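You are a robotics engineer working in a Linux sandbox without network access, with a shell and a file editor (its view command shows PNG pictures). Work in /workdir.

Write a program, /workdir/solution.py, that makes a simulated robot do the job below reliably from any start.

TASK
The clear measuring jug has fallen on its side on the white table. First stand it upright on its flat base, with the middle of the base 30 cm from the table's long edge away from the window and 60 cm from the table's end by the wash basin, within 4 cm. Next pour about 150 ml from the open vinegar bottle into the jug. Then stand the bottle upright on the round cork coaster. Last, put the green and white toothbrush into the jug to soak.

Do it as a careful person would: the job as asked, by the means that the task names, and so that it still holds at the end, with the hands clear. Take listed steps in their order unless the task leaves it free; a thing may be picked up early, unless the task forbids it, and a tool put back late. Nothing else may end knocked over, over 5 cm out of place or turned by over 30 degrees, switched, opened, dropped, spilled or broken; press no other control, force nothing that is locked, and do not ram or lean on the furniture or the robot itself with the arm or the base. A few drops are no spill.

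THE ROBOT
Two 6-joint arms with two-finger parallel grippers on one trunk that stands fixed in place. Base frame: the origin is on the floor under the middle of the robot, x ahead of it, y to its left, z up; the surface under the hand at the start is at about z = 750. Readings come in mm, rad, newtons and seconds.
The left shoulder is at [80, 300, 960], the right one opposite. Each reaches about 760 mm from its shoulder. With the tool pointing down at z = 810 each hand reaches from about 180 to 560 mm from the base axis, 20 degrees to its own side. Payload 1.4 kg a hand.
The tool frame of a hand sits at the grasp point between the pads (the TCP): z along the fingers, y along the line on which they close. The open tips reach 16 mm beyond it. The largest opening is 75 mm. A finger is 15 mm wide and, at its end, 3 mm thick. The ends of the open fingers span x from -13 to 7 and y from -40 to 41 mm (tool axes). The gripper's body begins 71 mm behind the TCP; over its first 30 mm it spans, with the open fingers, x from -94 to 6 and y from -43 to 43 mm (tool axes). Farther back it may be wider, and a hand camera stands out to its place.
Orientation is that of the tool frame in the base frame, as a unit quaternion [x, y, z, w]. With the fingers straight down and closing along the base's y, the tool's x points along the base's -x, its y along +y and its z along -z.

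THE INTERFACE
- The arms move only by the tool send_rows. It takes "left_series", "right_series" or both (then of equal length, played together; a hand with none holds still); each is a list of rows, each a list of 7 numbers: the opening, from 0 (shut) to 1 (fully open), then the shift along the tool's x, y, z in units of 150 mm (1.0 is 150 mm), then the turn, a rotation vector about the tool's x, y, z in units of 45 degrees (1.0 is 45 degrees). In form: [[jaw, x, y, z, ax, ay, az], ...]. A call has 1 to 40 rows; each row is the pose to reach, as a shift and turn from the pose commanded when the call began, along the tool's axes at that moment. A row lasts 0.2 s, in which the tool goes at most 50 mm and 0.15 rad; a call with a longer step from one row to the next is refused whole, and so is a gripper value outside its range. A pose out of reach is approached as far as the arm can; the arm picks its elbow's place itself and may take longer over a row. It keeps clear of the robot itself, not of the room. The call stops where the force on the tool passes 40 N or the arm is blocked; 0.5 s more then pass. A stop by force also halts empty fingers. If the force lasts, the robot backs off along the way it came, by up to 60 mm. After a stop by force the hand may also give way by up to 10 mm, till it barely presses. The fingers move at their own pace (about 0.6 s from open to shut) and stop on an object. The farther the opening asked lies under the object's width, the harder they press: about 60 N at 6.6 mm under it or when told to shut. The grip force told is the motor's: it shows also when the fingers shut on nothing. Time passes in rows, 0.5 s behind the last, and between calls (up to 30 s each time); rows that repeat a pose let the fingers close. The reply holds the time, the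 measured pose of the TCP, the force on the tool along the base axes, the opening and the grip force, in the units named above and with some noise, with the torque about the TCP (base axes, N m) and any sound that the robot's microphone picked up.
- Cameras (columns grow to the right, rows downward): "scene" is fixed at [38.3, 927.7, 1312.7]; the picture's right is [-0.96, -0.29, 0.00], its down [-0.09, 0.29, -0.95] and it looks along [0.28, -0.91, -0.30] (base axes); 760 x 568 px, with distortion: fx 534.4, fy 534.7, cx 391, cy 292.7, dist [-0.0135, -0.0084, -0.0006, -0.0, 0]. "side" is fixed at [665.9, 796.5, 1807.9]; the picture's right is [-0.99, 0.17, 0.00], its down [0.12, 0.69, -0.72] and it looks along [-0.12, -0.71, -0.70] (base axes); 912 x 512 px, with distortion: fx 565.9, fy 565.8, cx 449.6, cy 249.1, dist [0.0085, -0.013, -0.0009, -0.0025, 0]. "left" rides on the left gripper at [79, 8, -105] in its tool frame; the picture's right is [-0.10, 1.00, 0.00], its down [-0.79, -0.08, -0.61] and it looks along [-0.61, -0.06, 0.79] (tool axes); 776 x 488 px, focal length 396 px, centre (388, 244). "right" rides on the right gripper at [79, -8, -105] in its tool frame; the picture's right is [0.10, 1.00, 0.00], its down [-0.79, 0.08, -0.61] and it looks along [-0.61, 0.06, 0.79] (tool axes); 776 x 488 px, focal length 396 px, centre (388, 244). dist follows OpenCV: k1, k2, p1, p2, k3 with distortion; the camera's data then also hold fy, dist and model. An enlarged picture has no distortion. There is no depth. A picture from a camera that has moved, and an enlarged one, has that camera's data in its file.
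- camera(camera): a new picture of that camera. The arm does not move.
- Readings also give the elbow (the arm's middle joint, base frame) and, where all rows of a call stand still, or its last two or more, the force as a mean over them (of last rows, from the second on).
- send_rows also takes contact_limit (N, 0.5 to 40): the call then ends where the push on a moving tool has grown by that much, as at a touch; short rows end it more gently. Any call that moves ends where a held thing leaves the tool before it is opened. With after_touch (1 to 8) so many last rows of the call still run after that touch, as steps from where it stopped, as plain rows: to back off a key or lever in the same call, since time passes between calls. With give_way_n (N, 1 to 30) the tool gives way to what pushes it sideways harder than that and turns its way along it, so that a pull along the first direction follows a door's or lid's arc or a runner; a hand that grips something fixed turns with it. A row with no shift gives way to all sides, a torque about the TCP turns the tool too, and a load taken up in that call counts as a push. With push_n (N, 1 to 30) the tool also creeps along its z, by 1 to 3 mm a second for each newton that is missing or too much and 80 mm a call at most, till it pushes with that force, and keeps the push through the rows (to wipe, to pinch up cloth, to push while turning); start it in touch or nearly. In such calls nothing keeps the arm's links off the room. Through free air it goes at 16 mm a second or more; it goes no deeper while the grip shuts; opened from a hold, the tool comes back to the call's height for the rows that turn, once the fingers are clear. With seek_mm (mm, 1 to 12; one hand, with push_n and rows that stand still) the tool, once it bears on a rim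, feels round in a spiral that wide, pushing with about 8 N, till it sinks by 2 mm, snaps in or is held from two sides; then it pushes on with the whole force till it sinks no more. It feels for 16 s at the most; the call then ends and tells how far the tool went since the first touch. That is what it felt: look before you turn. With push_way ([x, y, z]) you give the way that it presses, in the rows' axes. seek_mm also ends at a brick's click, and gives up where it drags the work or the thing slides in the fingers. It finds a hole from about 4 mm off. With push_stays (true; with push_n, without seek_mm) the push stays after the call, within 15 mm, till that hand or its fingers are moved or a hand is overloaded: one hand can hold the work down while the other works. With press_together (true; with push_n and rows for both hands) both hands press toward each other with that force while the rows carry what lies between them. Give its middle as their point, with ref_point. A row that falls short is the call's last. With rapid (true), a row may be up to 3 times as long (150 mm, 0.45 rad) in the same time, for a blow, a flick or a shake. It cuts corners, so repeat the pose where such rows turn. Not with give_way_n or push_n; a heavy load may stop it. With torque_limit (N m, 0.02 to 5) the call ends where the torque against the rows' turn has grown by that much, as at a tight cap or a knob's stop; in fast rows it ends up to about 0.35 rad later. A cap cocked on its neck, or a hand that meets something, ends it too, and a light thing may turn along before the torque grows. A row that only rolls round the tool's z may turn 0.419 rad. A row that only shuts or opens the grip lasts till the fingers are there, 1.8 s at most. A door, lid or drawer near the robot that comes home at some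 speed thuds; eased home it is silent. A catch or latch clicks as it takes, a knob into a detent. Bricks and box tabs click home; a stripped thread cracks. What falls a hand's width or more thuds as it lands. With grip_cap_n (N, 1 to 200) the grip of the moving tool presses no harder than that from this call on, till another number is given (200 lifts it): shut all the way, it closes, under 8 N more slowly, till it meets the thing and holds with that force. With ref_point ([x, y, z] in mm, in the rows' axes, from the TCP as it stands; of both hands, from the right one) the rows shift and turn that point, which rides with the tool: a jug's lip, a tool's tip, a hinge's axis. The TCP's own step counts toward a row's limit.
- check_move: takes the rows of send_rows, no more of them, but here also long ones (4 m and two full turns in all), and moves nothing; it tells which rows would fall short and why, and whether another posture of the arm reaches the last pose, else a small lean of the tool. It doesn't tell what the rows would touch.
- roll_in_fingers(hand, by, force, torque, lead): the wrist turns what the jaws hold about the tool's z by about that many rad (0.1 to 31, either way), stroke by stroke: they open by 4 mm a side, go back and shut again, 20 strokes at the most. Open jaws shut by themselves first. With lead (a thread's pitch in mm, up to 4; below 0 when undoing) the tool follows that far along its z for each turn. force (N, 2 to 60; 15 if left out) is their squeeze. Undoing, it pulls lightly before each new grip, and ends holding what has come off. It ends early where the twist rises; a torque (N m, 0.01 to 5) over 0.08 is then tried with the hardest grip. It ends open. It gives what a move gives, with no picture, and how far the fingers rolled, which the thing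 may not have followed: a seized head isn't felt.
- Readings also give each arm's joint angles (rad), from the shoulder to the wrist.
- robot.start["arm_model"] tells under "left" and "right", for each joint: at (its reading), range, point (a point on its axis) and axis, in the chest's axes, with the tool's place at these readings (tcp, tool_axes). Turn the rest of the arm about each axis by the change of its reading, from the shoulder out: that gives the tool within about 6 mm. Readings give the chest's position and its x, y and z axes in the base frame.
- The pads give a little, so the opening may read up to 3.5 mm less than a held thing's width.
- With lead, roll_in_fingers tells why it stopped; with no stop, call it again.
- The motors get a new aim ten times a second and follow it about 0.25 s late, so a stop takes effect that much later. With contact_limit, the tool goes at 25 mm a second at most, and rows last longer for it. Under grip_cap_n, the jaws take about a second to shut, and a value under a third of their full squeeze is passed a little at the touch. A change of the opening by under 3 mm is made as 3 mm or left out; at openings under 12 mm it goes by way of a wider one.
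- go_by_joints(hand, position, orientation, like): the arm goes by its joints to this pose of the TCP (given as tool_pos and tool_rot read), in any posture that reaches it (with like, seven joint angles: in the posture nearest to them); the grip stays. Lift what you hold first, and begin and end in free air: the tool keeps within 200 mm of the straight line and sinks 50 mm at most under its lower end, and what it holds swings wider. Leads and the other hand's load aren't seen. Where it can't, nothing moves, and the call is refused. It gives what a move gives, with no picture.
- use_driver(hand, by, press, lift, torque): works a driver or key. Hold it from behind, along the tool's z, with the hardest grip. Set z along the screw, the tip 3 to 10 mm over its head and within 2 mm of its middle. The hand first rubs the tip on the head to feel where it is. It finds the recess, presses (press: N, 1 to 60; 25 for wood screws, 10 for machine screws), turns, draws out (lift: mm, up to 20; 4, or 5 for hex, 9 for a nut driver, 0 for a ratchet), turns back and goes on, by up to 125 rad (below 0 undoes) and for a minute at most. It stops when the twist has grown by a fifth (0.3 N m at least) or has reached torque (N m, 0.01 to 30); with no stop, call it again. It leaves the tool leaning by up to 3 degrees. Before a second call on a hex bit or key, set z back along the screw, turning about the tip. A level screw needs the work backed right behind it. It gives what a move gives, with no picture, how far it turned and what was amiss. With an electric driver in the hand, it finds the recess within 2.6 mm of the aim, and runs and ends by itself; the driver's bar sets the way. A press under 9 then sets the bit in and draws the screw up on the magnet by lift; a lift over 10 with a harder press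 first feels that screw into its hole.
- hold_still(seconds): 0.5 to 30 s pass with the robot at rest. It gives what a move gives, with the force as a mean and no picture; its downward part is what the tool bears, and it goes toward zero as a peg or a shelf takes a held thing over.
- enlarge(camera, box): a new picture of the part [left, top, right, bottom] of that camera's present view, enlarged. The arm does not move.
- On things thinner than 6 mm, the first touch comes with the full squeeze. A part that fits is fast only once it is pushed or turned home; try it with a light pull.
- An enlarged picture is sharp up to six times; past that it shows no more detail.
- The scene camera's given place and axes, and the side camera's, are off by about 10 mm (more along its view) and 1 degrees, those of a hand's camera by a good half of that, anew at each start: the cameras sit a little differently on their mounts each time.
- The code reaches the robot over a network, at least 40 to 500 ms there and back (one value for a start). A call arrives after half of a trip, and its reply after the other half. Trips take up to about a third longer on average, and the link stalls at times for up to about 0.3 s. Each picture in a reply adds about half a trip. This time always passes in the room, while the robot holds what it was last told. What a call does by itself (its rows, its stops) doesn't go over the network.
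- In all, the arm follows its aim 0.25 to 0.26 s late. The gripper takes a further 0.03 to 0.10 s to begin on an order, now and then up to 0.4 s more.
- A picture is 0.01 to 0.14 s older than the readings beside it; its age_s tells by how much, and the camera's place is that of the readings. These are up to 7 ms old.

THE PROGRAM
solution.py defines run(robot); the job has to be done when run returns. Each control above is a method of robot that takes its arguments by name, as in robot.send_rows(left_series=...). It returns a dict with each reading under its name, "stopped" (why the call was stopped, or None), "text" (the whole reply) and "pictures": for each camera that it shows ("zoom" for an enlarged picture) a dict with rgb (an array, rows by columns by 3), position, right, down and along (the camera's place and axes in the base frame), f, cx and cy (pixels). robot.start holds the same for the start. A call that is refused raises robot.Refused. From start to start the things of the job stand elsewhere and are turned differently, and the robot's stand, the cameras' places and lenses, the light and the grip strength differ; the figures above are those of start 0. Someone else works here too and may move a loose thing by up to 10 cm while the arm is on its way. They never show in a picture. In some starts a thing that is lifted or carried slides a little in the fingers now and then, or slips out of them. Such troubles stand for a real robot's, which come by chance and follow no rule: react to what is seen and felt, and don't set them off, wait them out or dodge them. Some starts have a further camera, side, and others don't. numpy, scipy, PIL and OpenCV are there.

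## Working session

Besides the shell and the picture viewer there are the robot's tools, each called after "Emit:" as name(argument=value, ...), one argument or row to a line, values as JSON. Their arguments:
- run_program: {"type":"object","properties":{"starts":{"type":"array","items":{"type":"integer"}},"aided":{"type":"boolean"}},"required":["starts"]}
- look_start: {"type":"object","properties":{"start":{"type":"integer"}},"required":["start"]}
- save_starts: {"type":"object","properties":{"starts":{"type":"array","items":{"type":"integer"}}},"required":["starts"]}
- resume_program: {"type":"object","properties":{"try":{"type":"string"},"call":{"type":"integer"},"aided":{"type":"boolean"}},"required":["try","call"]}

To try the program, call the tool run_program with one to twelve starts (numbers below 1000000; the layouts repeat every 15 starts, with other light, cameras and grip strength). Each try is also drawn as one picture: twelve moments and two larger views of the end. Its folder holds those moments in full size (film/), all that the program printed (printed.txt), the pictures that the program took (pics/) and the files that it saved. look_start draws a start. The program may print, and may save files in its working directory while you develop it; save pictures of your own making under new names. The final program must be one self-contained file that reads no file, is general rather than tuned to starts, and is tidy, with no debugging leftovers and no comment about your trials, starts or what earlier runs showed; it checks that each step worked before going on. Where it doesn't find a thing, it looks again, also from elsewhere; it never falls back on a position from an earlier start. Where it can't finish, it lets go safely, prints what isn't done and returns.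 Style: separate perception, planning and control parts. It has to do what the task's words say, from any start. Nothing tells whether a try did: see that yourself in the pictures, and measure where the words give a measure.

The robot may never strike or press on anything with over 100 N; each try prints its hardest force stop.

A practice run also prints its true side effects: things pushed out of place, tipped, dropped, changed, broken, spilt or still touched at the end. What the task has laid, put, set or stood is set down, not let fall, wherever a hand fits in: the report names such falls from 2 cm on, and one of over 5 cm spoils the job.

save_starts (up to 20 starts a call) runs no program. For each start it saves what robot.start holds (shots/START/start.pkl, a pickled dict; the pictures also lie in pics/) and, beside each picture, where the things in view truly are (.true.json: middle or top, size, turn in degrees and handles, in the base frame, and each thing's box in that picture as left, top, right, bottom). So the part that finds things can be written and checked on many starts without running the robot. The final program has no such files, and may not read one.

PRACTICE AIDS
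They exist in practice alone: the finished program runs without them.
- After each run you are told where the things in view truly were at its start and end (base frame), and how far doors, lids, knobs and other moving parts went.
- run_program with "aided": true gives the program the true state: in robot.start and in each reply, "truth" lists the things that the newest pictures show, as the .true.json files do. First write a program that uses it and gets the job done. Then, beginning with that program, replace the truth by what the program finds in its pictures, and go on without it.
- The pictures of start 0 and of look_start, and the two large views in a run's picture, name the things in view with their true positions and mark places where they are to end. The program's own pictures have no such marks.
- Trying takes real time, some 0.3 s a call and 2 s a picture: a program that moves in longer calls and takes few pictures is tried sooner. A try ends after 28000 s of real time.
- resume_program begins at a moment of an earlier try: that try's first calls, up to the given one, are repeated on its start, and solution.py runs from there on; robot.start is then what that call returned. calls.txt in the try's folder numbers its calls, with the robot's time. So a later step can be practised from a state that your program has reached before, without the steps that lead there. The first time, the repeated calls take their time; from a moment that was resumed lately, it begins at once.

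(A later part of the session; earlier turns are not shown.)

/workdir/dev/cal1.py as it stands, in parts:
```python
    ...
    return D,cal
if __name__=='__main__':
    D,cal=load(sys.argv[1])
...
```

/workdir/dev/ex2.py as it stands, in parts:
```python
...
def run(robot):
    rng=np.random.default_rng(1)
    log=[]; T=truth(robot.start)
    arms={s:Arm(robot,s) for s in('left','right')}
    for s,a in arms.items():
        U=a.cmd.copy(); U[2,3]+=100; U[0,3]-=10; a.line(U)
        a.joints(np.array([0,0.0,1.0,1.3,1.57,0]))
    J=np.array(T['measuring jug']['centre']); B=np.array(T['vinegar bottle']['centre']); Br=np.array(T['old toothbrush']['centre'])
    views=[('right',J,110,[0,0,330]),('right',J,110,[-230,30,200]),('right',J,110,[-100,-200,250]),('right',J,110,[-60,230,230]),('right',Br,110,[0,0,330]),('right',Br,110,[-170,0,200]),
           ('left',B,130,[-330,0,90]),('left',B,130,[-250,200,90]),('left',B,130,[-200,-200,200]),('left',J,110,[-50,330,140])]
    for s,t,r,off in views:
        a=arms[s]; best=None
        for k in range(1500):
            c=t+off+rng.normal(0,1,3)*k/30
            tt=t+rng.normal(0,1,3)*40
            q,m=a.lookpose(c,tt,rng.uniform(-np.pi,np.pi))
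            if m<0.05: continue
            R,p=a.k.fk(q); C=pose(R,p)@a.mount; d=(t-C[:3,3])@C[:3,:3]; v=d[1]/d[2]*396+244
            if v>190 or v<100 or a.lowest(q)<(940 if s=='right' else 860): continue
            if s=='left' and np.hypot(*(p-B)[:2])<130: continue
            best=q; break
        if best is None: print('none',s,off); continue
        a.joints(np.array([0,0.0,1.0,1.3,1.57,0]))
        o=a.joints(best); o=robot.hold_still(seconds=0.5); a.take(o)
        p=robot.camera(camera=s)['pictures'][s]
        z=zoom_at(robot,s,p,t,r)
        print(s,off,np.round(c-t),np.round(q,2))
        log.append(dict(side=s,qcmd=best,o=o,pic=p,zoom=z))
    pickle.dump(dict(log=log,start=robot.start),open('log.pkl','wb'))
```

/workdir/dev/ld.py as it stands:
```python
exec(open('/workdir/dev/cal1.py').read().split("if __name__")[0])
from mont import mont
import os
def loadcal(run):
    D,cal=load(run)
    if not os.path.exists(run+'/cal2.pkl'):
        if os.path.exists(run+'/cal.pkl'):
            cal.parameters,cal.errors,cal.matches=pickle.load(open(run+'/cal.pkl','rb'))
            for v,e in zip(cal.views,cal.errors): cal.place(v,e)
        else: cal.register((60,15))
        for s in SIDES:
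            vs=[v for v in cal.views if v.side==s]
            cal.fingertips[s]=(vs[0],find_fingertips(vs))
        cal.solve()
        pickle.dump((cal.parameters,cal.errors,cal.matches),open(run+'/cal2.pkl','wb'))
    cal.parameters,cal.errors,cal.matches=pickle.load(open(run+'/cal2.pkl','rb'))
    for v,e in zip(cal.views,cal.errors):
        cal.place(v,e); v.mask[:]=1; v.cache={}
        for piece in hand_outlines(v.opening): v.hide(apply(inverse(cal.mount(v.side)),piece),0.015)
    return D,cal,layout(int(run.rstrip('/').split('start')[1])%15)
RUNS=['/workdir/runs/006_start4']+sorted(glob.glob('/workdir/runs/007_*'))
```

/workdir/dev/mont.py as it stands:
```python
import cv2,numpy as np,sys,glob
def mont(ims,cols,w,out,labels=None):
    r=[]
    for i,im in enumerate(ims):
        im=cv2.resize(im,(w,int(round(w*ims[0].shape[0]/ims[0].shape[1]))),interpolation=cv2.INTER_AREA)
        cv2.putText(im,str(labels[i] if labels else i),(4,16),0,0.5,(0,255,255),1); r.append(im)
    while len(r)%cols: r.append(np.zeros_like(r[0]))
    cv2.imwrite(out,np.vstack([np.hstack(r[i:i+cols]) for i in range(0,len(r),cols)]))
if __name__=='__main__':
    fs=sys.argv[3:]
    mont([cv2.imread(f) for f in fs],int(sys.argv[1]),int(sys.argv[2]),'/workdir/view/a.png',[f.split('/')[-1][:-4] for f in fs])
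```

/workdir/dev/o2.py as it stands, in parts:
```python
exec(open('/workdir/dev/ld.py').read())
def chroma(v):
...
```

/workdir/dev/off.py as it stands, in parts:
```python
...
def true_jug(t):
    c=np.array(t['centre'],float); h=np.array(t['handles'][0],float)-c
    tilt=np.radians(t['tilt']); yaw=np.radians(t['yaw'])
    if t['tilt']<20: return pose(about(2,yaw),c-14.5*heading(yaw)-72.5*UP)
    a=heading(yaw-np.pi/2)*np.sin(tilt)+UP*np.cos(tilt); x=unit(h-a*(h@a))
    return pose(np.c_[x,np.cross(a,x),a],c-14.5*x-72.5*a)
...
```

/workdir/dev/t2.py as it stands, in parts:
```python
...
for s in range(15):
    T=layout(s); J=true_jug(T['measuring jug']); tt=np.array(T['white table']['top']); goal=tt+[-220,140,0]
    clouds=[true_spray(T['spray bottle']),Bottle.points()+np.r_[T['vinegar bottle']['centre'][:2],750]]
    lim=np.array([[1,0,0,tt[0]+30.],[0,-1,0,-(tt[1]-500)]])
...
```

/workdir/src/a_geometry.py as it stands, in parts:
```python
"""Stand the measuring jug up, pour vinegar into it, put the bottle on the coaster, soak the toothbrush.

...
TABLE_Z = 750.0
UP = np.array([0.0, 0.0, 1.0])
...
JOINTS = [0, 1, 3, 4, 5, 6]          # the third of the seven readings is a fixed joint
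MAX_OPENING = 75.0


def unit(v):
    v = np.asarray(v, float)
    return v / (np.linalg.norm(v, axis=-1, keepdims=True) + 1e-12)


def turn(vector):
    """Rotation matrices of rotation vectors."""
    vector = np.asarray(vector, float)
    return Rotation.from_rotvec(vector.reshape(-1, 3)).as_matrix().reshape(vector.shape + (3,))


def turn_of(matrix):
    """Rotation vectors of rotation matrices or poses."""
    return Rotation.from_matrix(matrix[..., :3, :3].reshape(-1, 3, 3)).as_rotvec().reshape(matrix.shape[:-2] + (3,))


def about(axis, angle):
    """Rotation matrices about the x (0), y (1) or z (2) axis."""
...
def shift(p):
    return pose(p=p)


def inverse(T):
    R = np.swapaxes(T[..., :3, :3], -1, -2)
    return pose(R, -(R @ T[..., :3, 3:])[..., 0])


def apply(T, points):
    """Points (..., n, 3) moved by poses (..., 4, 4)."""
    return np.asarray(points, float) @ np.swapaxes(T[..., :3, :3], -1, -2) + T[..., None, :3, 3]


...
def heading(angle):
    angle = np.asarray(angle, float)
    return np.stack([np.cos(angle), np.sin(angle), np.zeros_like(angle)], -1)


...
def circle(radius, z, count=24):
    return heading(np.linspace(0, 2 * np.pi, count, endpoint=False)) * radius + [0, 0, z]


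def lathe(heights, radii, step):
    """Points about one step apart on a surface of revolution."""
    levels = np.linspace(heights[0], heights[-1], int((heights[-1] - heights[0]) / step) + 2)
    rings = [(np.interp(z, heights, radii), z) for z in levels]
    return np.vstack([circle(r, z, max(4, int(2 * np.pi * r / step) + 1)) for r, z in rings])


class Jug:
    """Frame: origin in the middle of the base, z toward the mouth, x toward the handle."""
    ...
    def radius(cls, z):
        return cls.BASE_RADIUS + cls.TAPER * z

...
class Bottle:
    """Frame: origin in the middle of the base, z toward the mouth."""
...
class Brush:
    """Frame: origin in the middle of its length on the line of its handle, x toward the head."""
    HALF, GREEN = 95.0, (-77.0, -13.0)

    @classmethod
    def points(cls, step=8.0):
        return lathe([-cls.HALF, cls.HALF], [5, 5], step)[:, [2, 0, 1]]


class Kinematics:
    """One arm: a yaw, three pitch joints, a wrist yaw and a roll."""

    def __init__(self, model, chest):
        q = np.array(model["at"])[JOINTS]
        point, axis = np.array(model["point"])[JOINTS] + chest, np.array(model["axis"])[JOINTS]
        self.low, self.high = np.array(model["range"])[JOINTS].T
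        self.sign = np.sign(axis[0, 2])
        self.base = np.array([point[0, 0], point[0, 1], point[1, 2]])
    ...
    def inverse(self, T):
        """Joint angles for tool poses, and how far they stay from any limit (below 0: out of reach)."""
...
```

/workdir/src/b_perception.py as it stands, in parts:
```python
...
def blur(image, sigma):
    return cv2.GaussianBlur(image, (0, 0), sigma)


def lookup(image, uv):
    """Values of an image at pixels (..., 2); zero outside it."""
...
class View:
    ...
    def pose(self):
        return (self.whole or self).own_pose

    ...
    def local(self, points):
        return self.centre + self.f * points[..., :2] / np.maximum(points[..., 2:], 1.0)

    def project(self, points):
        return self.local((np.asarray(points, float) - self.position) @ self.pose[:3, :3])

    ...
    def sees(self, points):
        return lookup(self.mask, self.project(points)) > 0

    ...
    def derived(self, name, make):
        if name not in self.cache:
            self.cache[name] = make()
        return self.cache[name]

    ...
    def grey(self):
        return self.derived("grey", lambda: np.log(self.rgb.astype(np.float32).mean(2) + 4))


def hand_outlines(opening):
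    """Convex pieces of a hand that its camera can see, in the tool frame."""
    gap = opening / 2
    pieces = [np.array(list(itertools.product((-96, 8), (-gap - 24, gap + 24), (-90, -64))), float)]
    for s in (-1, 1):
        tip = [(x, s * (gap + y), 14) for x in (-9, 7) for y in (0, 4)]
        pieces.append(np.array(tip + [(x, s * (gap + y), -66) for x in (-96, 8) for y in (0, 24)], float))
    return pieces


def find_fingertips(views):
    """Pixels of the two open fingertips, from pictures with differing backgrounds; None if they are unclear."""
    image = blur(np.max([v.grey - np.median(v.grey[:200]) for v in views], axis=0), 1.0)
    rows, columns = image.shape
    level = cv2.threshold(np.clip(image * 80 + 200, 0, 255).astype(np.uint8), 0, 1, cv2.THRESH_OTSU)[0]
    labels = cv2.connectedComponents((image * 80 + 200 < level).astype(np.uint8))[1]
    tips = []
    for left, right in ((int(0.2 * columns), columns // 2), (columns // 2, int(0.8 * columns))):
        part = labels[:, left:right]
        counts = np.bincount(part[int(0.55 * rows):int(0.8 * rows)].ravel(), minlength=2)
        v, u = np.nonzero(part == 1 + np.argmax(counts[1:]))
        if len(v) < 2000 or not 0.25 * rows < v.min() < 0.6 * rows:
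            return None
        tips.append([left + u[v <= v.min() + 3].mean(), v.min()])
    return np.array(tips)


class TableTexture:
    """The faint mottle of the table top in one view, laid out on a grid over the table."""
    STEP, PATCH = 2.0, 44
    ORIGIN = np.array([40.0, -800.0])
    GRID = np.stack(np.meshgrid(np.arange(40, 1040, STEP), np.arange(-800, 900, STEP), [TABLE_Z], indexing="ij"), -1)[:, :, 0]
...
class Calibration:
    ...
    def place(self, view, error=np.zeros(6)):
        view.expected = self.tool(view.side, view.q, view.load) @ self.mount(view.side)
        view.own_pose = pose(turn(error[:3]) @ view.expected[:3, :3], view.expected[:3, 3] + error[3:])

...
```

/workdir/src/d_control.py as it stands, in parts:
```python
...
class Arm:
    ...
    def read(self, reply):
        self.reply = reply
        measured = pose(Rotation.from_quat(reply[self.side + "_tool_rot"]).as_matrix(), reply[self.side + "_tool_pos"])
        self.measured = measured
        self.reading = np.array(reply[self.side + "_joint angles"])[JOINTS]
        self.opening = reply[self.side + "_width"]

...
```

View /workdir/view/a.png

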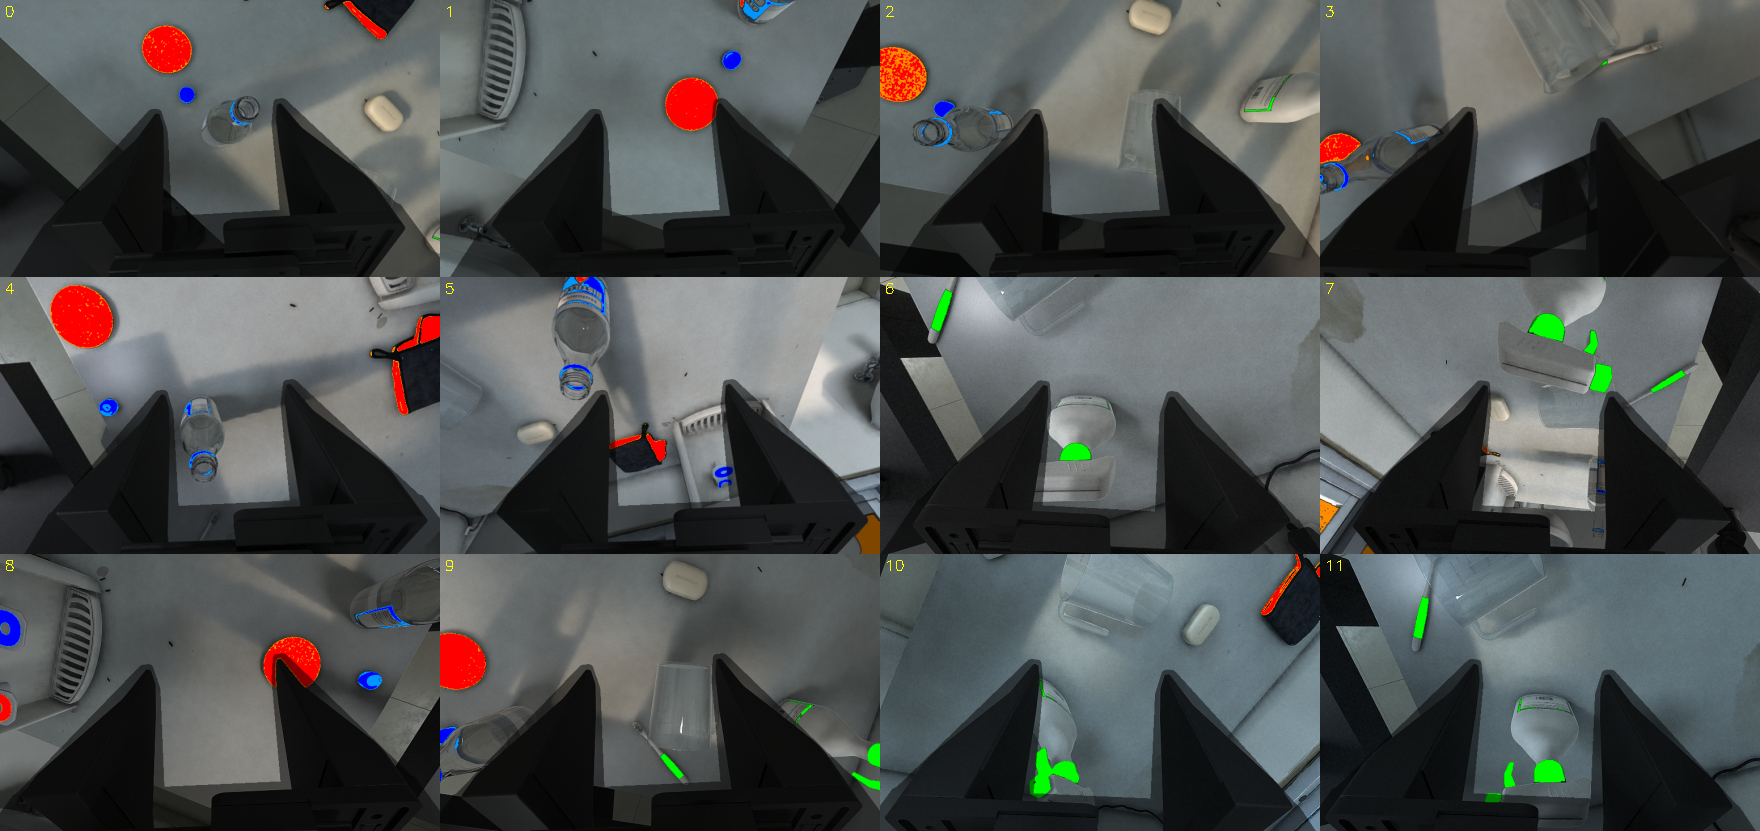

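```bash
cd /workdir && python3 - <<'E'
import re
s=open('src/b_perception.py').read()
s=s.replace('''        return self.derived("grey", lambda: np.log(self.rgb.astype(np.float32).mean(2) + 4))
''','''        return self.derived("grey", lambda: np.log(self.rgb.astype(np.float32).mean(2) + 4))

    def edges(self, sigma=0.0):
        """Strength and doubled direction of sharp edges, spread over about sigma pixels."""
        level = int(np.clip(np.round(2 * np.log2(max(sigma, 0.7))), -1, 9))
        if level >= 0:
            return self.derived(("edges", level), lambda: blur(self.edges(), 2 ** (level / 2)))

        def make():
            fine = blur(self.grey, 0.8) - blur(self.grey, 4.0)
            gx, gy = cv2.Sobel(fine, cv2.CV_32F, 1, 0), cv2.Sobel(fine, cv2.CV_32F, 0, 1)
            xx, yy, xy = blur(gx * gx, 1.0), blur(gy * gy, 1.0), blur(gx * gy, 1.0)
            grain = 6 * np.median((xx + yy)[self.mask > 0]) + 1e-4
            return np.dstack([yy - xx, -2 * xy]) * (self.mask / (xx + yy + grain))[..., None]
        return self.derived("edges", make)

    def colour(self, name):
        """How surely each pixel is green, blue or cork, from 0 to 1, with the table taken as white."""
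        def make():
            red, green, blue = np.moveaxis(self.tint() - (self.whole or self).white(), -1, 0)
            value = {"green": (green - np.maximum(red, blue) - 0.06) / 0.12,
                     "blue": (blue - np.maximum(red + 0.06, green) - 0.10) / 0.20,
                     "cork": np.minimum(red - blue - 0.33, 2 * (red - green - 0.12)) / 0.15}[name]
            return (np.clip(value, 0, 1) * self.mask).astype(np.float32)
        return self.derived(name, make)

    def tint(self):
        light = np.log(blur(self.rgb.astype(np.float32), 0.8) + 10)
        return light - light.mean(2, keepdims=True)

    def white(self):
        bright = (self.mask > 0) & (self.grey >= np.median(self.grey[self.mask > 0]))
        return np.median(self.tint()[bright][::7], axis=0)
''')
open('src/b_perception.py','w').write(s)
E
cat > dev/o3.py <<'E'
exec(open('/workdir/dev/ld.py').read())
g=np.stack(np.meshgrid(np.arange(-90,90,3.),np.arange(-60,60,3.),np.arange(0,290,3.),indexing='ij'),-1)
ims=[]
for run in RUNS:
    D,cal,T=loadcal(run); t=T['spray bottle']
    P=apply(pose(about(2,np.radians(t['yaw'])),t['centre'][:2]+[750]),g.reshape(-1,3))
    s=sum(lookup(v.colour('green'),v.project(P)) for v in cal.views); n=sum(v.sees(P)*1 for v in cal.views)
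    m=(s/(n+1)).reshape(g.shape[:3]); print(run[-7:],m.max(),n.reshape(m.shape)[30,20,[0,30,60,70,85]])
    ims.append(np.repeat((np.vstack([m.max(1).T[::-1],m.max(2).T[::-1]])*300).clip(0,255).astype(np.uint8)[...,None],3,2))
mont(ims,7,240,'/workdir/view/a.png')
E
python3 dev/o3.py
```

```text
_start4 0.828125 [7 5 2 2 2]
_start0 0.88125 [4 4 4 5 2]
_start1 0.7544624010721842 [3 3 2 1 0]
start10 0.8229166666666666 [4 4 5 5 4]
start14 0.8603515625 [4 5 4 3 2]
_start3 0.8333333333333334 [4 6 5 5 4]
_start6 0.8984375 [5 4 5 5 5]
```

View /workdir/view/a.png

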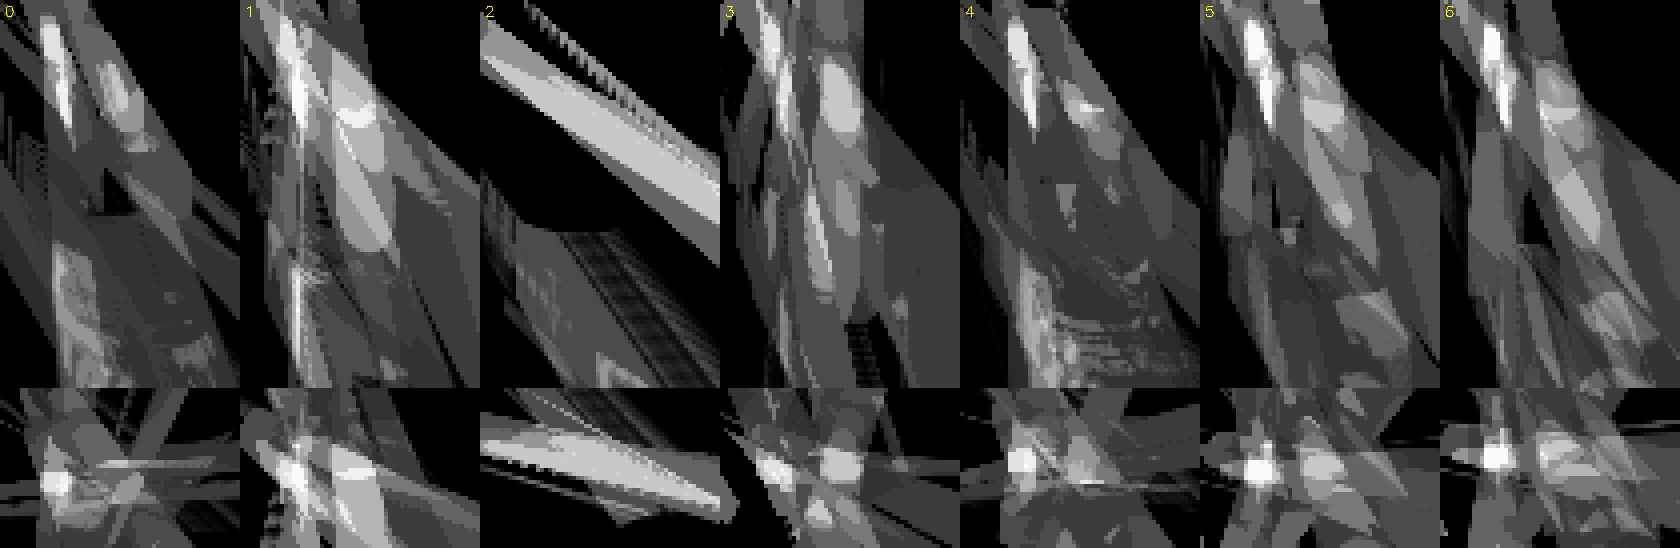

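```bash
cd /workdir && python3 dev/mont.py 2 776 runs/004_start11/pics/0{36,42,48,23}_zoom.png
```

```text
(no output)
```

View /workdir/view/a.png

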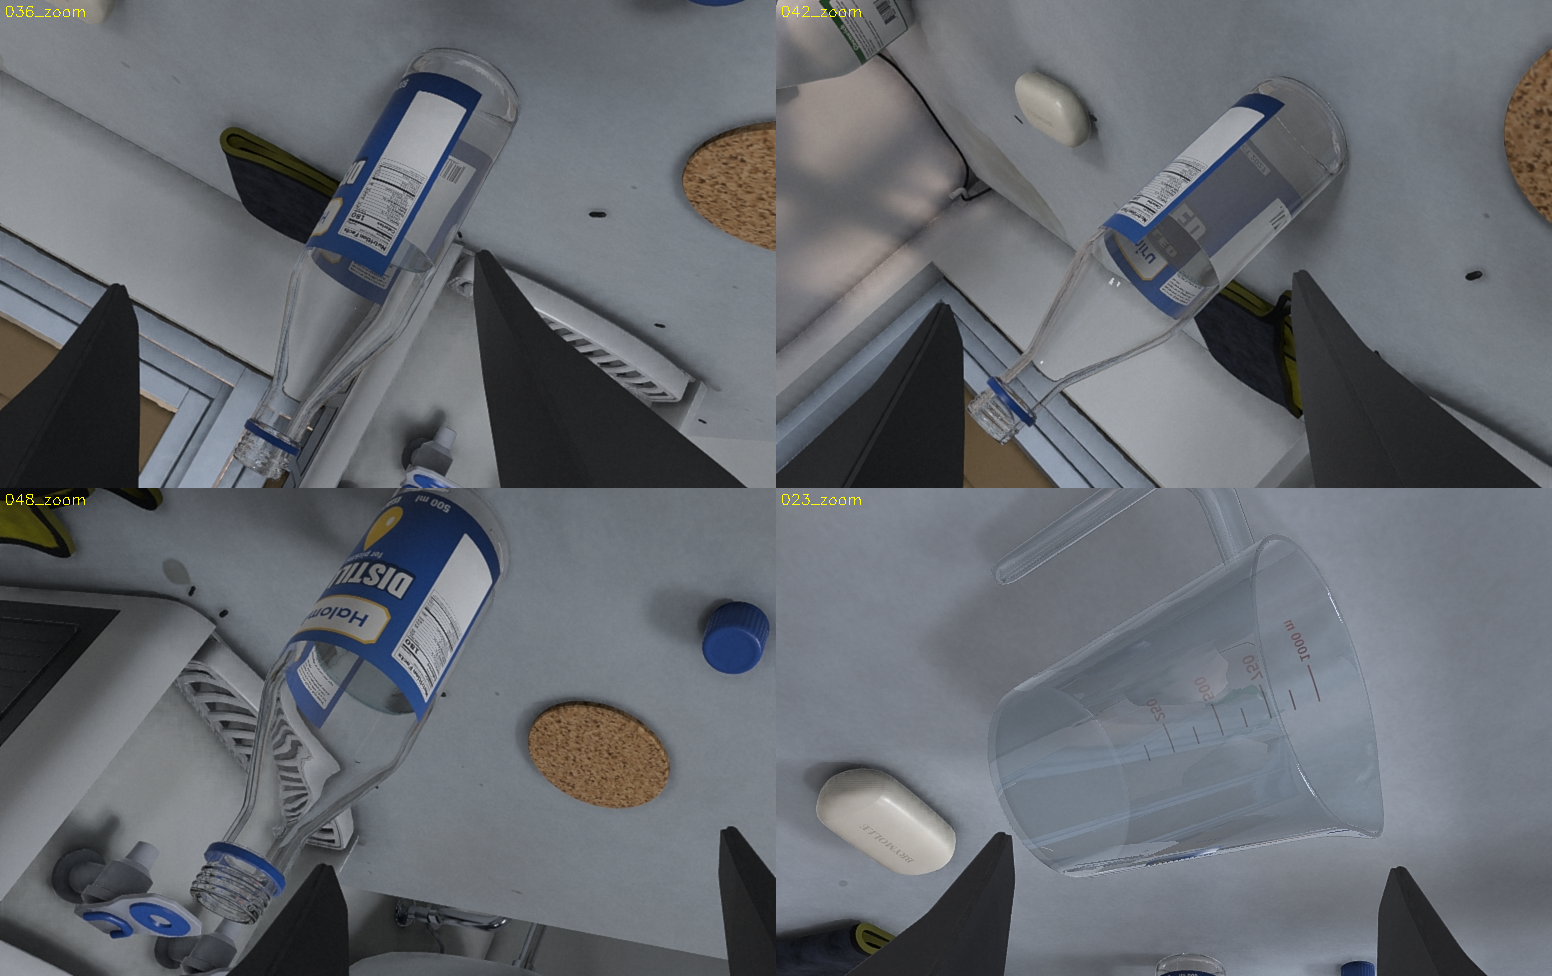

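```bash
cd /workdir && cat > src/b_things.py <<'E'
# --------------------------------------------------------------------------------------
# Perception: finding the things
# --------------------------------------------------------------------------------------

WORK_AREA = ((150.0, 760.0), (-620.0, 660.0))       # the part of the table that is searched


def curve(points):
    """The middles and directions of the pieces of a line through points (..., n, 3)."""
    return (points[..., 1:, :] + points[..., :-1, :]) / 2, np.diff(points, axis=-2)


def ring(radius, z, count):
    return curve(heading(np.linspace(0, 2 * np.pi, count + 1)) * np.reshape(radius, (-1, 1)) + [0, 0, z])


def flanks(eye, lower, upper, count):
    """The two outlines of a cone between two (radius, height), as seen from eyes (n, 3)."""
    (r0, z0), (r1, z1) = lower, upper
    at_eye = r0 + (r1 - r0) / (z1 - z0) * (eye[:, 2] - z0)
    spread = np.arccos(np.clip(at_eye / (np.hypot(eye[:, 0], eye[:, 1]) + 1e-6), -1, 1))
    radii, heights = np.linspace(r0, r1, count + 1)[:, None], np.linspace(z0, z1, count + 1)[:, None]
    return [curve(heading(np.arctan2(eye[:, 1], eye[:, 0]) + s * spread)[:, None] * radii + heights * UP) for s in (-1, 1)]


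def jug_body(eye, n):
    return [ring(Jug.RIM_RADIUS, Jug.HEIGHT, 3 * n), ring(Jug.BASE_RADIUS - 1, 2, 3 * n),
            *flanks(eye, (Jug.radius(6), 6), (Jug.radius(130), 130), 3 * n // 2)]


def jug_outline(eye, n):
    angle = np.linspace(-np.pi, np.pi, 4 * n + 1)
    rim = Jug.RIM_RADIUS + Jug.SPOUT * np.exp(-((np.abs(angle) - np.pi) / 0.31) ** 2)
    bar = np.linspace(Jug.HANDLE[-1], Jug.HANDLE[-3], n + 1)
    across = unit(np.cross(bar - eye[:, None], UP)) * Jug.HANDLE_HALF
    across = unit(across) * Jug.HANDLE_HALF
    return [curve(heading(angle) * rim[:, None] + [0, 0, Jug.HEIGHT]), curve(bar + across), curve(bar - across),
            *jug_body(eye, n)[1:]]


def bottle_outline(eye, n):
    lines = [ring(Bottle.RADIUS, z, 2 * n) for z in Bottle.LABEL] + [ring(Bottle.RADIUS - 2, 2, n)]
    lines += [ring(Bottle.RING_RADIUS, Bottle.RING_Z + z, n) for z in (-2.5, 2.5)] + [ring(12.5, Bottle.HEIGHT, n)]
    return lines + flanks(eye, (Bottle.RADIUS, 10), (Bottle.RADIUS, 135), 2 * n) + flanks(eye, (30, 150), (14.5, 198), n)


def coaster_outline(eye, n):
    return [ring(COASTER_RADIUS, COASTER_HEIGHT - 1, 6 * n)]


def brush_outline(eye, n):
    x = np.linspace(-Brush.HALF + 4, Brush.HALF - 4, 3 * n + 1)
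    line = x[:, None] * [1, 0, 0]
    across = unit(np.cross(eye[:, None] - line, [1, 0, 0])) * np.interp(x, Brush.STATIONS, Brush.RADII)[:, None]
    return [curve(line + across), curve(line - across)]


def edge_support(view, outline, poses, blur_mm=0.0, detail=10):
    """For each pose and each point of the outline, how well the picture has an edge along it there."""
    relative = inverse(view.pose) @ poses
    lines = outline(inverse(relative)[:, :3, 3], detail)
    points, ways = (np.concatenate([np.broadcast_to(line[k], (len(poses),) + line[k].shape[-2:]) for line in lines], 1)
                    .astype(np.float32) for k in (0, 1))
    relative = relative.astype(np.float32)
    points, ways = apply(relative, points), ways @ np.swapaxes(relative[:, :3, :3], 1, 2)
    u, v = (ways[..., k] * points[..., 2] - points[..., k] * ways[..., 2] for k in (0, 1))
    pixels = view.local(points)
    field = lookup(view.edges(blur_mm * view.f / max(np.median(points[:, 0, 2]), 100)), pixels)
    return (field[..., 0] * (u * u - v * v) + field[..., 1] * 2 * u * v) / (u * u + v * v + 1e-9), pixels


def edge_score(views, outline, poses, blur_mm=0.0, detail=10):
    return sum(edge_support(view, outline, poses, blur_mm, detail)[0].mean(1) for view in views)


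def agreement(views, outline, T):
    """The mean support of the outline where it is in view, and how many whole views of it that makes."""
    total = seen = 0.0
    for view in views:
        support, pixels = edge_support(view, outline, T[None])
        total, seen = total + support.mean(), seen + lookup(view.mask, pixels).mean()
    return total / (seen + 1e-6), seen


def fit_outline(views, outline, start, spread, pivot=(0, 0, 0), blurs=(4, 3, 2, 1.4, 1, 0.7, 0, 0), samples=120):
    """The pose near start that fits the edges best. Spread: of its turn and shift along the base's axes."""
    rng, spread = np.random.default_rng(0), np.asarray(spread, float)
    middle = apply(start, [pivot])[0]

    def moved(x):
        x = x * spread
        return pose(turn(x[..., :3]), middle + x[..., 3:]) @ shift(-middle) @ start

    mean, shape = np.zeros(6), np.eye(6)
    for blur_mm in np.repeat(blurs, 2):
        x = mean + rng.normal(size=(samples, 6)) @ np.linalg.cholesky(shape).T
        x[0] = mean
        score = edge_score(views, outline, moved(x), blur_mm)
        best = x[np.argsort(-score + 0.004 * abs(score.max()) * (x ** 2).sum(1))[:samples // 8]]
        shape = 0.3 * shape + 0.7 * (best - mean).T @ (best - mean) / len(best) + 1e-5 * np.eye(6)
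        mean = best.mean(0)
    return moved(mean)


def area_grid(z, step, near=None, reach=130.0):
    """A level grid of points (n, m, 3) over the work area, or round a place."""
    bounds = WORK_AREA if near is None else [(c - reach, c + reach) for c in near[:2]]
    return np.stack(np.meshgrid(*(np.arange(a, b, step) for a, b in bounds), [z], indexing="ij"), -1)[:, :, 0]


def colour_share(views, name, points):
    """In what share of the views that see them the points have that colour; one view alone counts less."""
    total = seen = 0.0
    for view in views:
        pixels = view.project(points)
        total, seen = total + lookup(view.colour(name), pixels), seen + lookup(view.mask, pixels).astype(np.float32)
    return total / (seen + 0.3)


def peaks(score, points, count, apart):
    """Indices of the highest scores whose points lie apart."""
    score, points, found = score.ravel().copy(), points.reshape(score.size, -1), []
    while len(found) < count and np.isfinite(score.max()):
        found.append(int(score.argmax()))
        score[np.linalg.norm(points - points[found[-1]], axis=1) < apart] = -np.inf
    return found


def viewing(views, point, radius):
    """The views that show something of a ball round the point."""
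    probes = point + radius * np.vstack([np.eye(3), -np.eye(3), np.zeros((1, 3))])
    return [view for view in views if view.sees(probes).sum() >= 2]


def best_fit(views, outline, starts, spread, pivot, least):
    """Fit from several starts. The best pose, if its outline is supported well enough."""
    best, most = None, 0.0
    for start in starts:
        useful = viewing(views, apply(start, [pivot])[0], 50)
        if useful:
            T = fit_outline(useful, outline, start, spread, pivot)
            support, seen = agreement(useful, outline, T)
            if support > least and seen > 0.5 and support * seen / (seen + 1) > most:
                best, most = T, support * seen / (seen + 1)
    return best


def find_table_corner(views):
    """Pose of the corner between the near long edge and the left end, x across the table; None if unclear."""
    def line(axis, offsets, along):
        slopes = np.radians(np.arange(-6, 6.01, 0.2))
        grid = np.stack(np.meshgrid(offsets, along, [TABLE_Z], indexing="ij"), -1)[:, :, 0][..., [axis, 1 - axis, 2]]
        total, seen = np.zeros((2,) + grid.shape[:2], np.float32)
        for view in views:
            pixels = view.project(grid)
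            way = unit(view.project(grid + np.eye(3)[1 - axis]) - pixels)
            field = lookup(view.edges(1.4), pixels)
            total += field[..., 0] * (way[..., 0] ** 2 - way[..., 1] ** 2) + field[..., 1] * 2 * way.prod(-1)
            seen += lookup(view.mask, pixels)
        evidence = total / (seen + 0.7)
        rows = np.arange(len(offsets))[:, None] + slopes[:, None, None] * (along - along.mean()) / (offsets[1] - offsets[0])
        score = lookup(evidence, np.stack(np.broadcast_arrays(np.arange(len(along)), rows), -1)).mean(-1)
        k, i = np.unravel_index(score.argmax(), score.shape)
        return offsets[i] - slopes[k] * along.mean(), slopes[k], score[k, i]

    x0, dx, front = line(0, np.arange(80, 400, 1.0), np.arange(-200, 620, 5.0))
    y0, dy, end = line(1, np.arange(380, 850, 1.0), x0 + np.arange(10, 400, 5.0))
    if min(front, end) < 0.15 or abs(dx + dy) > 0.04:
        return None
    x = (x0 + dx * y0) / (1 - dx * dy)
    return pose(about(2, -dx), [x, y0 + dy * x, TABLE_Z])


def find_coaster(views, near=None):
    grid = area_grid(TABLE_Z + COASTER_HEIGHT, 4.0, near, 200.0)
    distance = 4.0 * np.hypot(*np.mgrid[-16:17, -16:17])
    inner, outer = distance < COASTER_RADIUS - 3, (distance > COASTER_RADIUS + 4) & (distance < 66)
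    score = cv2.filter2D(colour_share(views, "cork", grid), -1, inner / inner.sum() - 0.7 * outer / outer.sum())
    if score.max() < 0.4:
        return None
    start = shift(grid.reshape(-1, 3)[score.argmax()] - [0, 0, COASTER_HEIGHT])
    return best_fit(views, coaster_outline, [start], [0, 0, 0, 4, 4, 0], (0, 0, 0), 0.15)


def find_bottle(views, near=None, base=TABLE_Z):
    """The standing bottle, by its blue neck ring and label and then by its outline."""
    grid = area_grid(base + Bottle.RING_Z, 2.0, near, 150.0)
    band = (np.abs(2.0 * np.hypot(*np.mgrid[-9:10, -9:10]) - Bottle.RING_RADIUS + 1) < 2).astype(np.float32)
    score = cv2.filter2D(colour_share(views, "blue", grid), -1, band / band.sum())
    places = grid.reshape(-1, 3)[peaks(score, grid, 12, 15)] * [1, 1, 0] + [0, 0, base]
    label = [colour_share(views, "blue", p + lathe(Bottle.LABEL, [Bottle.RADIUS] * 2, 12)).mean() for p in places]
    starts = shift(places)
    rank = edge_score(views, bottle_outline, starts, 2.0) * (np.array(label) > 0.02)
    return best_fit(views, bottle_outline, starts[np.argsort(-rank)[:2]], [0, 0, 0, 4, 4, 0], (0, 0, 120), 0.2)


def lying_jug(middle, yaw, roll=0.0):
    """Poses of the jug on its side with its mouth toward yaw; at roll 0 the handle points down."""
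    R = about(2, yaw) @ about(1, np.pi / 2 - Jug.TAPER) @ about(2, roll)
    return pose(R, middle) @ shift([0, 0, -Jug.HEIGHT / 2])


def find_lying_jug(views, near=None):
    pivot = (0, 0, Jug.HEIGHT / 2)
    places = area_grid(TABLE_Z + Jug.radius(pivot[2]) + 2, 10.0, near).reshape(-1, 3)
    yaws = np.radians(np.arange(0, 360, 12))
    total, seen = np.zeros((len(places), len(yaws))), np.zeros(len(places))
    for view in views:
        shown = view.sees(places[:, None] + circle(50, 0, 6)).mean(1) * (places[:, 0] < 640)
        for part in np.array_split(np.nonzero(shown > 0.3)[0], 8):
            if len(part):
                poses = lying_jug(places[part, None], yaws).reshape(-1, 4, 4)
                total[part] += edge_score([view], jug_body, poses, 4.0, 4).reshape(len(part), -1)
                seen[part] += shown[part]
    score = total / (seen[:, None] + 1.5)
    keys = np.concatenate(np.broadcast_arrays(places[:, None], 60 * heading(yaws)), -1)
    starts = [lying_jug(places[k // len(yaws)], yaws[k % len(yaws)]) for k in peaks(score, keys, 8, 30)]
    body = best_fit(views, jug_body, starts, [0.03, 0.03, 0.08, 6, 6, 2.5], pivot, 0.2)
    return None if body is None else turned_jug(views, body)


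def turned_jug(views, body):
    """The jug turned about its axis to where its handle and spout are seen."""
    pivot = (0, 0, Jug.HEIGHT / 2)
    views = viewing(views, apply(body, [pivot])[0], 70)
    poses = body @ pose(about(2, np.radians(np.arange(0, 360, 3))))
    poses = poses[apply(poses, Jug.HANDLE)[..., 2].min(1) > TABLE_Z - 2]
    start = poses[edge_score(views, jug_outline, poses, 1.5).argmax()]
    return fit_outline(views, jug_outline, start, [0.015] * 3 + [1.5] * 3, pivot, (1.4, 1, 0.7, 0, 0))


def find_brush(views, near=None):
    """The lying brush, by its green grip; the head is on the side where the outline goes on."""
    grid = area_grid(TABLE_Z + Brush.AXIS_Z, 2.0, near, 200.0)
    share, offsets = colour_share(views, "green", grid), 2.0 * np.moveaxis(np.mgrid[-22:23, -22:23], 0, -1)
    yaws, scores = np.radians(np.arange(0, 180, 7.5)), []
    for yaw in yaws:
        along, across = np.abs(np.moveaxis(offsets @ about(2, yaw)[:2, :2], -1, 0))
        inner, outer = (along < 29) & (across < 4.5), (along < 40) & (across > 10) & (across < 16)
        scores.append(cv2.filter2D(share, -1, inner / inner.sum() - 1.5 * outer / outer.sum()))
    best, yaw = np.max(scores, 0), yaws[np.argmax(scores, 0)]
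    starts = [pose(about(2, yaw.ravel()[k] + flip), grid.reshape(-1, 3)[k]) @ shift([-np.mean(Brush.GREEN), 0, 0])
              for k in peaks(best, grid, 2, 60) if best.ravel()[k] > 0.35 for flip in (0, np.pi)]
    pivot = (np.mean(Brush.GREEN), 0, 0)
    T = best_fit(views, brush_outline, starts, [0, 0, 0.05, 1.5, 1.5, 1], pivot, 0.25)
    return None if T is None else slide_to_grip(views, T)


def slide_to_grip(views, T, reach=15):
    """The brush's pose, slid along its length to where its green grip is seen."""
    x = np.arange(-Brush.HALF - reach, reach + 10, 1.0)
    share = colour_share(views, "green", apply(T, x[:, None] * [1, 0, 0]))
    slides = np.arange(-reach, reach + 0.1, 0.5)
    inside = np.abs(x - slides[:, None] - np.mean(Brush.GREEN)) < np.ptp(Brush.GREEN) / 2
    score = inside @ (share - 0.4 * share.max()) - 0.01 * np.abs(slides)
    return T @ shift([slides[score.argmax()], 0, 0])


def find_sprayer(views):
    """The spray bottle, by its green nozzle, trigger and collar."""
    grid, yaws = area_grid(TABLE_Z, 4.0), np.radians(np.arange(0, 360, 10))
    layers = [blur(colour_share(views, "green", grid + z * UP), 1.0) for _, _, z in Sprayer.GREEN]
    cells = np.moveaxis(np.indices(grid.shape[:2]), 0, -1)
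    score = np.array([sum(lookup(layer, (cells + offset[:2] / 4.0)[..., ::-1])
                          for layer, offset in zip(layers, Sprayer.GREEN @ about(2, yaw).T)) for yaw in yaws])
    k, i, j = np.unravel_index(score.argmax(), score.shape)
    return pose(about(2, yaws[k]), grid[i, j]) if score.max() > 0.4 * len(layers) else None


E
python3 - <<'E'
s=open('/workdir/src/a_geometry.py').read()
s=s.replace('''    HALF, GREEN = 95.0, (-77.0, -13.0)
''','''    HALF, GREEN, AXIS_Z = 95.0, (-77.0, -13.0), 5.0
    STATIONS, RADII = [-95, -75, -15, 10, 55, 68, 95], [5, 7, 6, 4, 3.5, 6, 6]
''')
s=s.replace('''class Kinematics:''','''class Sprayer:
    """Frame: origin in the middle of the base, the nozzle toward -x."""
    GREEN = np.array([[-51, 0, 260], [-49, 0, 248], [-42, 0, 225], [-38, 0, 208], [2, 0, 212], [2, 0, 202.0]])

    @classmethod
    def points(cls, step=8.0):
        body = lathe([0, 125, 190], [47, 47, 24], step) * [1, 0.7, 1]
        head = np.array(list(itertools.product(np.arange(-60, 54, step), (-14, 14), np.arange(196, 276, step))))
        return np.vstack([body, head])


class Kinematics:''')
s=s.replace('MAX_OPENING = 75.0\n','MAX_OPENING = 75.0\nCOASTER_RADIUS, COASTER_HEIGHT = 50.0, 6.0\n')
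open('/workdir/src/a_geometry.py','w').write(s)
E
cat > dev/p1.py <<'E'
exec(open('/workdir/dev/ld.py').read())
def yaw(T): return np.degrees(np.arctan2(T[1,0],T[0,0]))
def draw(v,outline,T,im):
    for u in edge_support(v,outline,T[None])[1][0]: cv2.circle(im,tuple(int(round(x)) for x in np.clip(u,-1e4,1e4)),1,(0,255,255),-1)
if __name__=='__main__':
  for run in (sys.argv[1:] or RUNS):
    D,cal,T=loadcal(run); V=cal.views; print(run[-8:]); t0=time.time()
    def tm():
        global t0; d=time.time()-t0; t0=time.time(); return round(d,1)
    C=find_table_corner(V); tx,ty,_=T['white table']['top']
    G=C@inverse(shift([tx-520,ty+740,750]))
    def err(p,c): return (apply(inverse(G),[p])[0]-c).round(1)
    print('  corner',C[:2,3]-[tx-520,ty+740],yaw(C).round(1),tm())
    for name,f,o,piv in (('coaster',find_coaster,coaster_outline,[0,0,3]),('vinegar bottle',find_bottle,bottle_outline,[0,0,116]),('measuring jug',find_lying_jug,jug_outline,[14.5,0,72.5]),('old toothbrush',find_brush,brush_outline,[0,0,3]),('spray bottle',find_sprayer,None,[0,0,135])):
        P=f(V)
        if P is None: print('  ',name,None,tm()); continue
        ex=np.degrees(turn_of(inverse(true_jug(T[name]))@inverse(G)@P)) if 'jug' in name else (round(yaw(inverse(G)@P)),T[name]['yaw'])
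        print('  ',name,err(apply(P,[piv])[0],T[name]['centre']),ex,np.array(agreement(V,o,P)) if o else '',tm())
E
python3 dev/p1.py
```

```text
6_start4
  corner [ 9.51 -5.01] -1.0 1.3
   coaster [-2.3 -1.6  0. ] (1, -92.0) [0.49 5.27] 1.4
   vinegar bottle None 2.2
   measuring jug [-1.  -1.8 -0.9] [-0.98  1.68 -0.88] [0.4  6.17] 11.8
   old toothbrush [ 1.5  8.8 -0. ] (79, 80.0) [0.68 7.  ] 2.3
   spray bottle [-1.8 -7.7  0. ] (-29, -20.0)  0.5
7_start0
  corner [0.64 0.42] -0.6 1.1
   coaster [ 1.4 -1.4  0. ] (1, -91.0) [0.61 8.23] 1.4
   vinegar bottle None 2.2
   measuring jug [-1.3 -2.4 -1.7] [-0.91  1.91  0.84] [0.47 6.52] 12.7
   old toothbrush [ 5.   6.8 -1. ] (55, 55.0) [0.61 6.23] 2.7
   spray bottle [ 1.1 -4.   0. ] (-19, -20.0)  0.7
7_start1
  corner [-1.74  0.28] 0.4 1.1
   coaster [-0.6 -1.2  0. ] (0, -161.0) [0.46 8.1 ] 1.7
   vinegar bottle [ 0.1 -1.2  0. ] (0, 117.0) [0.51 6.84] 2.6
   measuring jug [-1.7  0.2 -0.9] [-1.95  4.12  0.84] [0.56 6.1 ] 12.3
   old toothbrush None 1.9
   spray bottle [-23.3   5.4   0. ] (-30, -20.0)  0.8
_start10
  corner [ 5.42 -2.24] -0.4 1.2
   coaster [-0.3  0.5  0. ] (0, 111.0) [0.76 3.27] 1.3
   vinegar bottle [-1.4  0.1  0. ] (0, -108.0) [0.51 6.82] 3.1
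   measuring jug [-2.7  0.1 -0.8] [-0.92  1.48 -0.08] [0.39 6.38] 12.7
   old toothbrush [ 5.2  7.8 -0.7] (43, 43.0) [0.67 5.32] 2.6
   spray bottle [-2.3 -0.3  0. ] (-20, -20.0)  0.6
_start14
  corner [-6.64  0.54] 0.6 1.1
   coaster [-2.6 -0.7  0. ] (-1, 87.0) [0.47 6.23] 1.6
   vinegar bottle [-0.9 -1.1  0. ] (-1, -47.0) [0.54 7.06] 2.8
   measuring jug [-1.3 -1.1 -0.7] [-1.03  1.68  0.44] [0.41 6.6 ] 13.1
   old toothbrush [-7.9 -9.7 -0.3] (-125, -125.0) [0.65 5.85] 2.2
   spray bottle [ 0.4 -0.9  0. ] (-21, -20.0)  0.7
7_start3
  corner [ 2.52 -6.  ] -0.2 1.2
   coaster [-1.6  1.3  0. ] (0, 171.0) [0.58 8.38] 1.8
   vinegar bottle None 2.4
   measuring jug [-1.7  3.2 -0.2] [-1.19  1.65  0.04] [0.54 6.75] 12.4
   old toothbrush [   1.9 -476.7   -1.4] (-96, 6.0) [0.77 1.  ] 2.4
   spray bottle [1.8 8.1 0. ] (-10, -20.0)  0.8
7_start6
  corner [-21.75  -2.57] 1.4 1.2
   coaster [-2.5  0.   0. ] (-1, 168.0) [0.53 6.65] 1.7
   vinegar bottle [-1.6 -0.2  0. ] (-1, 152.0) [0.51 4.8 ] 2.7
   measuring jug [-1.9  2.9  0.1] [-1.61  2.35  0.32] [0.41 6.28] 13.0
   old toothbrush None 1.9
   spray bottle [-0.7  7.6  0. ] (-11, -20.0)  0.9
```

```bash
cd /workdir && cat > dev/p2.py <<'E'
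exec(open('/workdir/dev/p1.py').read().split("if __name__")[0])
ims=[]
for run in RUNS:
    D,cal,T=loadcal(run); views=cal.views; base=750
    c=np.array(T['vinegar bottle']['centre'])
    grid = area_grid(base + Bottle.RING_Z, 2.0, None, 150.0)
    band = (np.abs(2.0 * np.hypot(*np.mgrid[-9:10, -9:10]) - Bottle.RING_RADIUS + 1) < 2).astype(np.float32)
    sh=colour_share(views, "blue", grid)
    score = cv2.filter2D(sh, -1, band / band.sum())
    pk=peaks(score, grid, 12, 15)
    places = grid.reshape(-1, 3)[pk] * [1, 1, 0] + [0, 0, base]
    label = [colour_share(views, "blue", p + lathe(Bottle.LABEL, [Bottle.RADIUS] * 2, 12)).mean() for p in places]
    print(run[-7:],np.linalg.norm(places[:,:2]-c[:2],axis=1).round(),score.ravel()[pk],np.array(label),sep='\n  ')
    ims.append(np.repeat((sh*400).clip(0,255).astype(np.uint8)[::-1,::-1,None],3,2))
mont(ims,3,500,'/workdir/view/a.png')
E
python3 dev/p2.py | head -16
```

```text
_start4
  [287. 265. 307. 279. 278. 263. 294. 305. 303. 288. 278. 251.]
  [0.76 0.56 0.41 0.32 0.31 0.28 0.26 0.24 0.24 0.2  0.18 0.17]
  [0. 0. 0. 0. 0. 0. 0. 0. 0. 0. 0. 0.]
_start0
  [491. 445. 431. 458. 472. 445. 437. 466. 481. 422. 459. 491.]
  [0.64 0.63 0.56 0.47 0.39 0.34 0.34 0.32 0.27 0.27 0.26 0.25]
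  [0. 0. 0. 0. 0. 0. 0. 0. 0. 0. 0. 0.]
_start1
  [  4. 298. 303. 284. 292. 284. 313. 269. 278. 301. 308. 291.]
  [0.34 0.26 0.24 0.22 0.18 0.17 0.16 0.16 0.15 0.15 0.14 0.13]
  [0.05 0.   0.   0.   0.   0.   0.   0.   0.   0.   0.   0.  ]
start10
  [366. 352. 380. 388. 352. 337. 366. 341. 398.   5. 367. 388.]
  [0.67 0.48 0.44 0.36 0.35 0.35 0.31 0.3  0.3  0.3  0.28 0.27]
  [0.  0.  0.  0.  0.  0.  0.  0.  0.  0.1 0.  0. ]
```

```bash
cd /workdir && python3 - <<'E'
s=open('/workdir/src/b_things.py').read()
a=s.index('    grid = area_grid(base + Bottle.RING_Z'); b=s.index('def lying_jug')
s=s[:a]+'''    grid = area_grid(base, 2.0, near, 150.0)
    distance = 2.0 * np.hypot(*np.mgrid[-19:20, -19:20])
    band, disc = np.abs(distance - Bottle.RING_RADIUS + 1) < 2, distance < Bottle.RADIUS + 3
    neck = cv2.filter2D(colour_share(views, "blue", grid + Bottle.RING_Z * UP), -1, band / band.sum())
    label = sum(cv2.filter2D(colour_share(views, "blue", grid + z * UP), -1, disc / disc.sum()) for z in (35, 78, 120))
    score = neck * np.minimum(label, 0.15)
    starts = shift(grid.reshape(-1, 3)[[k for k in peaks(score, grid, 8, 25) if score.ravel()[k] > 0.1 * score.max()]])
    if score.max() < 0.003:
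        return None
    starts = starts[np.argsort(-edge_score(views, bottle_outline, starts, 2.0))[:2]]
    return best_fit(views, bottle_outline, starts, [0, 0, 0, 4, 4, 0], (0, 0, 120), 0.25)


'''+s[b:]
s=s.replace("seen > 0.5 and","seen > 1.2 and")
open('/workdir/src/b_things.py','w').write(s)
s=open('/workdir/src/a_geometry.py').read()
s=s.replace("(-77.0, -13.0), 5.0","(-67.0, -3.0), 5.0").replace("[-95, -75, -15, 10, 55, 68, 95]","[-95, -70, -5, 15, 55, 68, 95]")
open('/workdir/src/a_geometry.py','w').write(s)
E
cat > dev/p3.py <<'E'
exec(open('/workdir/dev/p1.py').read().split("if __name__")[0])
ims=[]
def crop(v,c,r,o,P):
    u=v.project(np.array(c)); k=r*v.f/np.linalg.norm(c-v.position); S=200/k
    im=cv2.warpAffine(v.rgb[...,::-1],np.array([[S,0,200-S*u[0]],[0,S,200-S*u[1]]]),(400,400),flags=cv2.INTER_CUBIC)
    im=np.clip(im*(170/np.percentile(im,80)),0,255).astype(np.uint8)
    for p in edge_support(v,o,P[None])[1][0]: cv2.circle(im,tuple(int(round(x)) for x in np.clip((p-u)*S+200,-1e4,1e4)),1,(0,255,255),-1)
    return im
if __name__=='__main__':
  for run in RUNS:
    D,cal,T=loadcal(run); V=cal.views
    P=find_bottle(V); B=find_brush(V); print(run[-7:],P[:2,3]-T['vinegar bottle']['centre'][:2],agreement(V,bottle_outline,P),None if B is None else B[:2,3]-T['old toothbrush']['centre'][:2])
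    if run in RUNS[0:1]+RUNS[3:5]:
        for X,o,piv,r in ((P,bottle_outline,[0,0,130],130),(B,brush_outline,[0,0,0],110)):
            c=apply(X,[piv])[0]
            vs=sorted(V,key=lambda v:-agreement([v],o,X)[1]*np.linalg.norm((v.position-c)[:2])**.3)[:2]
            ims+=[crop(v,c,r,o,X) for v in vs]
  mont(ims,4,400,'/workdir/view/a.png')
E
python3 dev/p3.py
```

```text
_start4 [ 1.72 -9.64] (np.float64(0.4446813253071543), np.float64(5.542857142857144)) [-6.27 -6.94]
_start0 [-3.59 -3.53] (np.float64(0.5811788609898447), np.float64(4.642857142857142)) [-7.93 -1.52]
_start1 [1.71 0.21] (np.float64(0.5050442263000784), np.float64(6.842857142857143)) None
start10 [ 0.84 -3.38] (np.float64(0.5146413972704195), np.float64(6.821428571428572)) [-2.19 -1.95]
start14 [-2.79  2.28] (np.float64(0.5355054054446509), np.float64(7.064285714285713)) [-2.04  0.08]
_start3 [-1.15 -4.1 ] (np.float64(0.4801008540118801), np.float64(5.142857142857142)) [   7.23 -429.92]
_start6 [-15.93   2.76] (np.float64(0.5106474955118674), np.float64(4.799999999999999)) None
```

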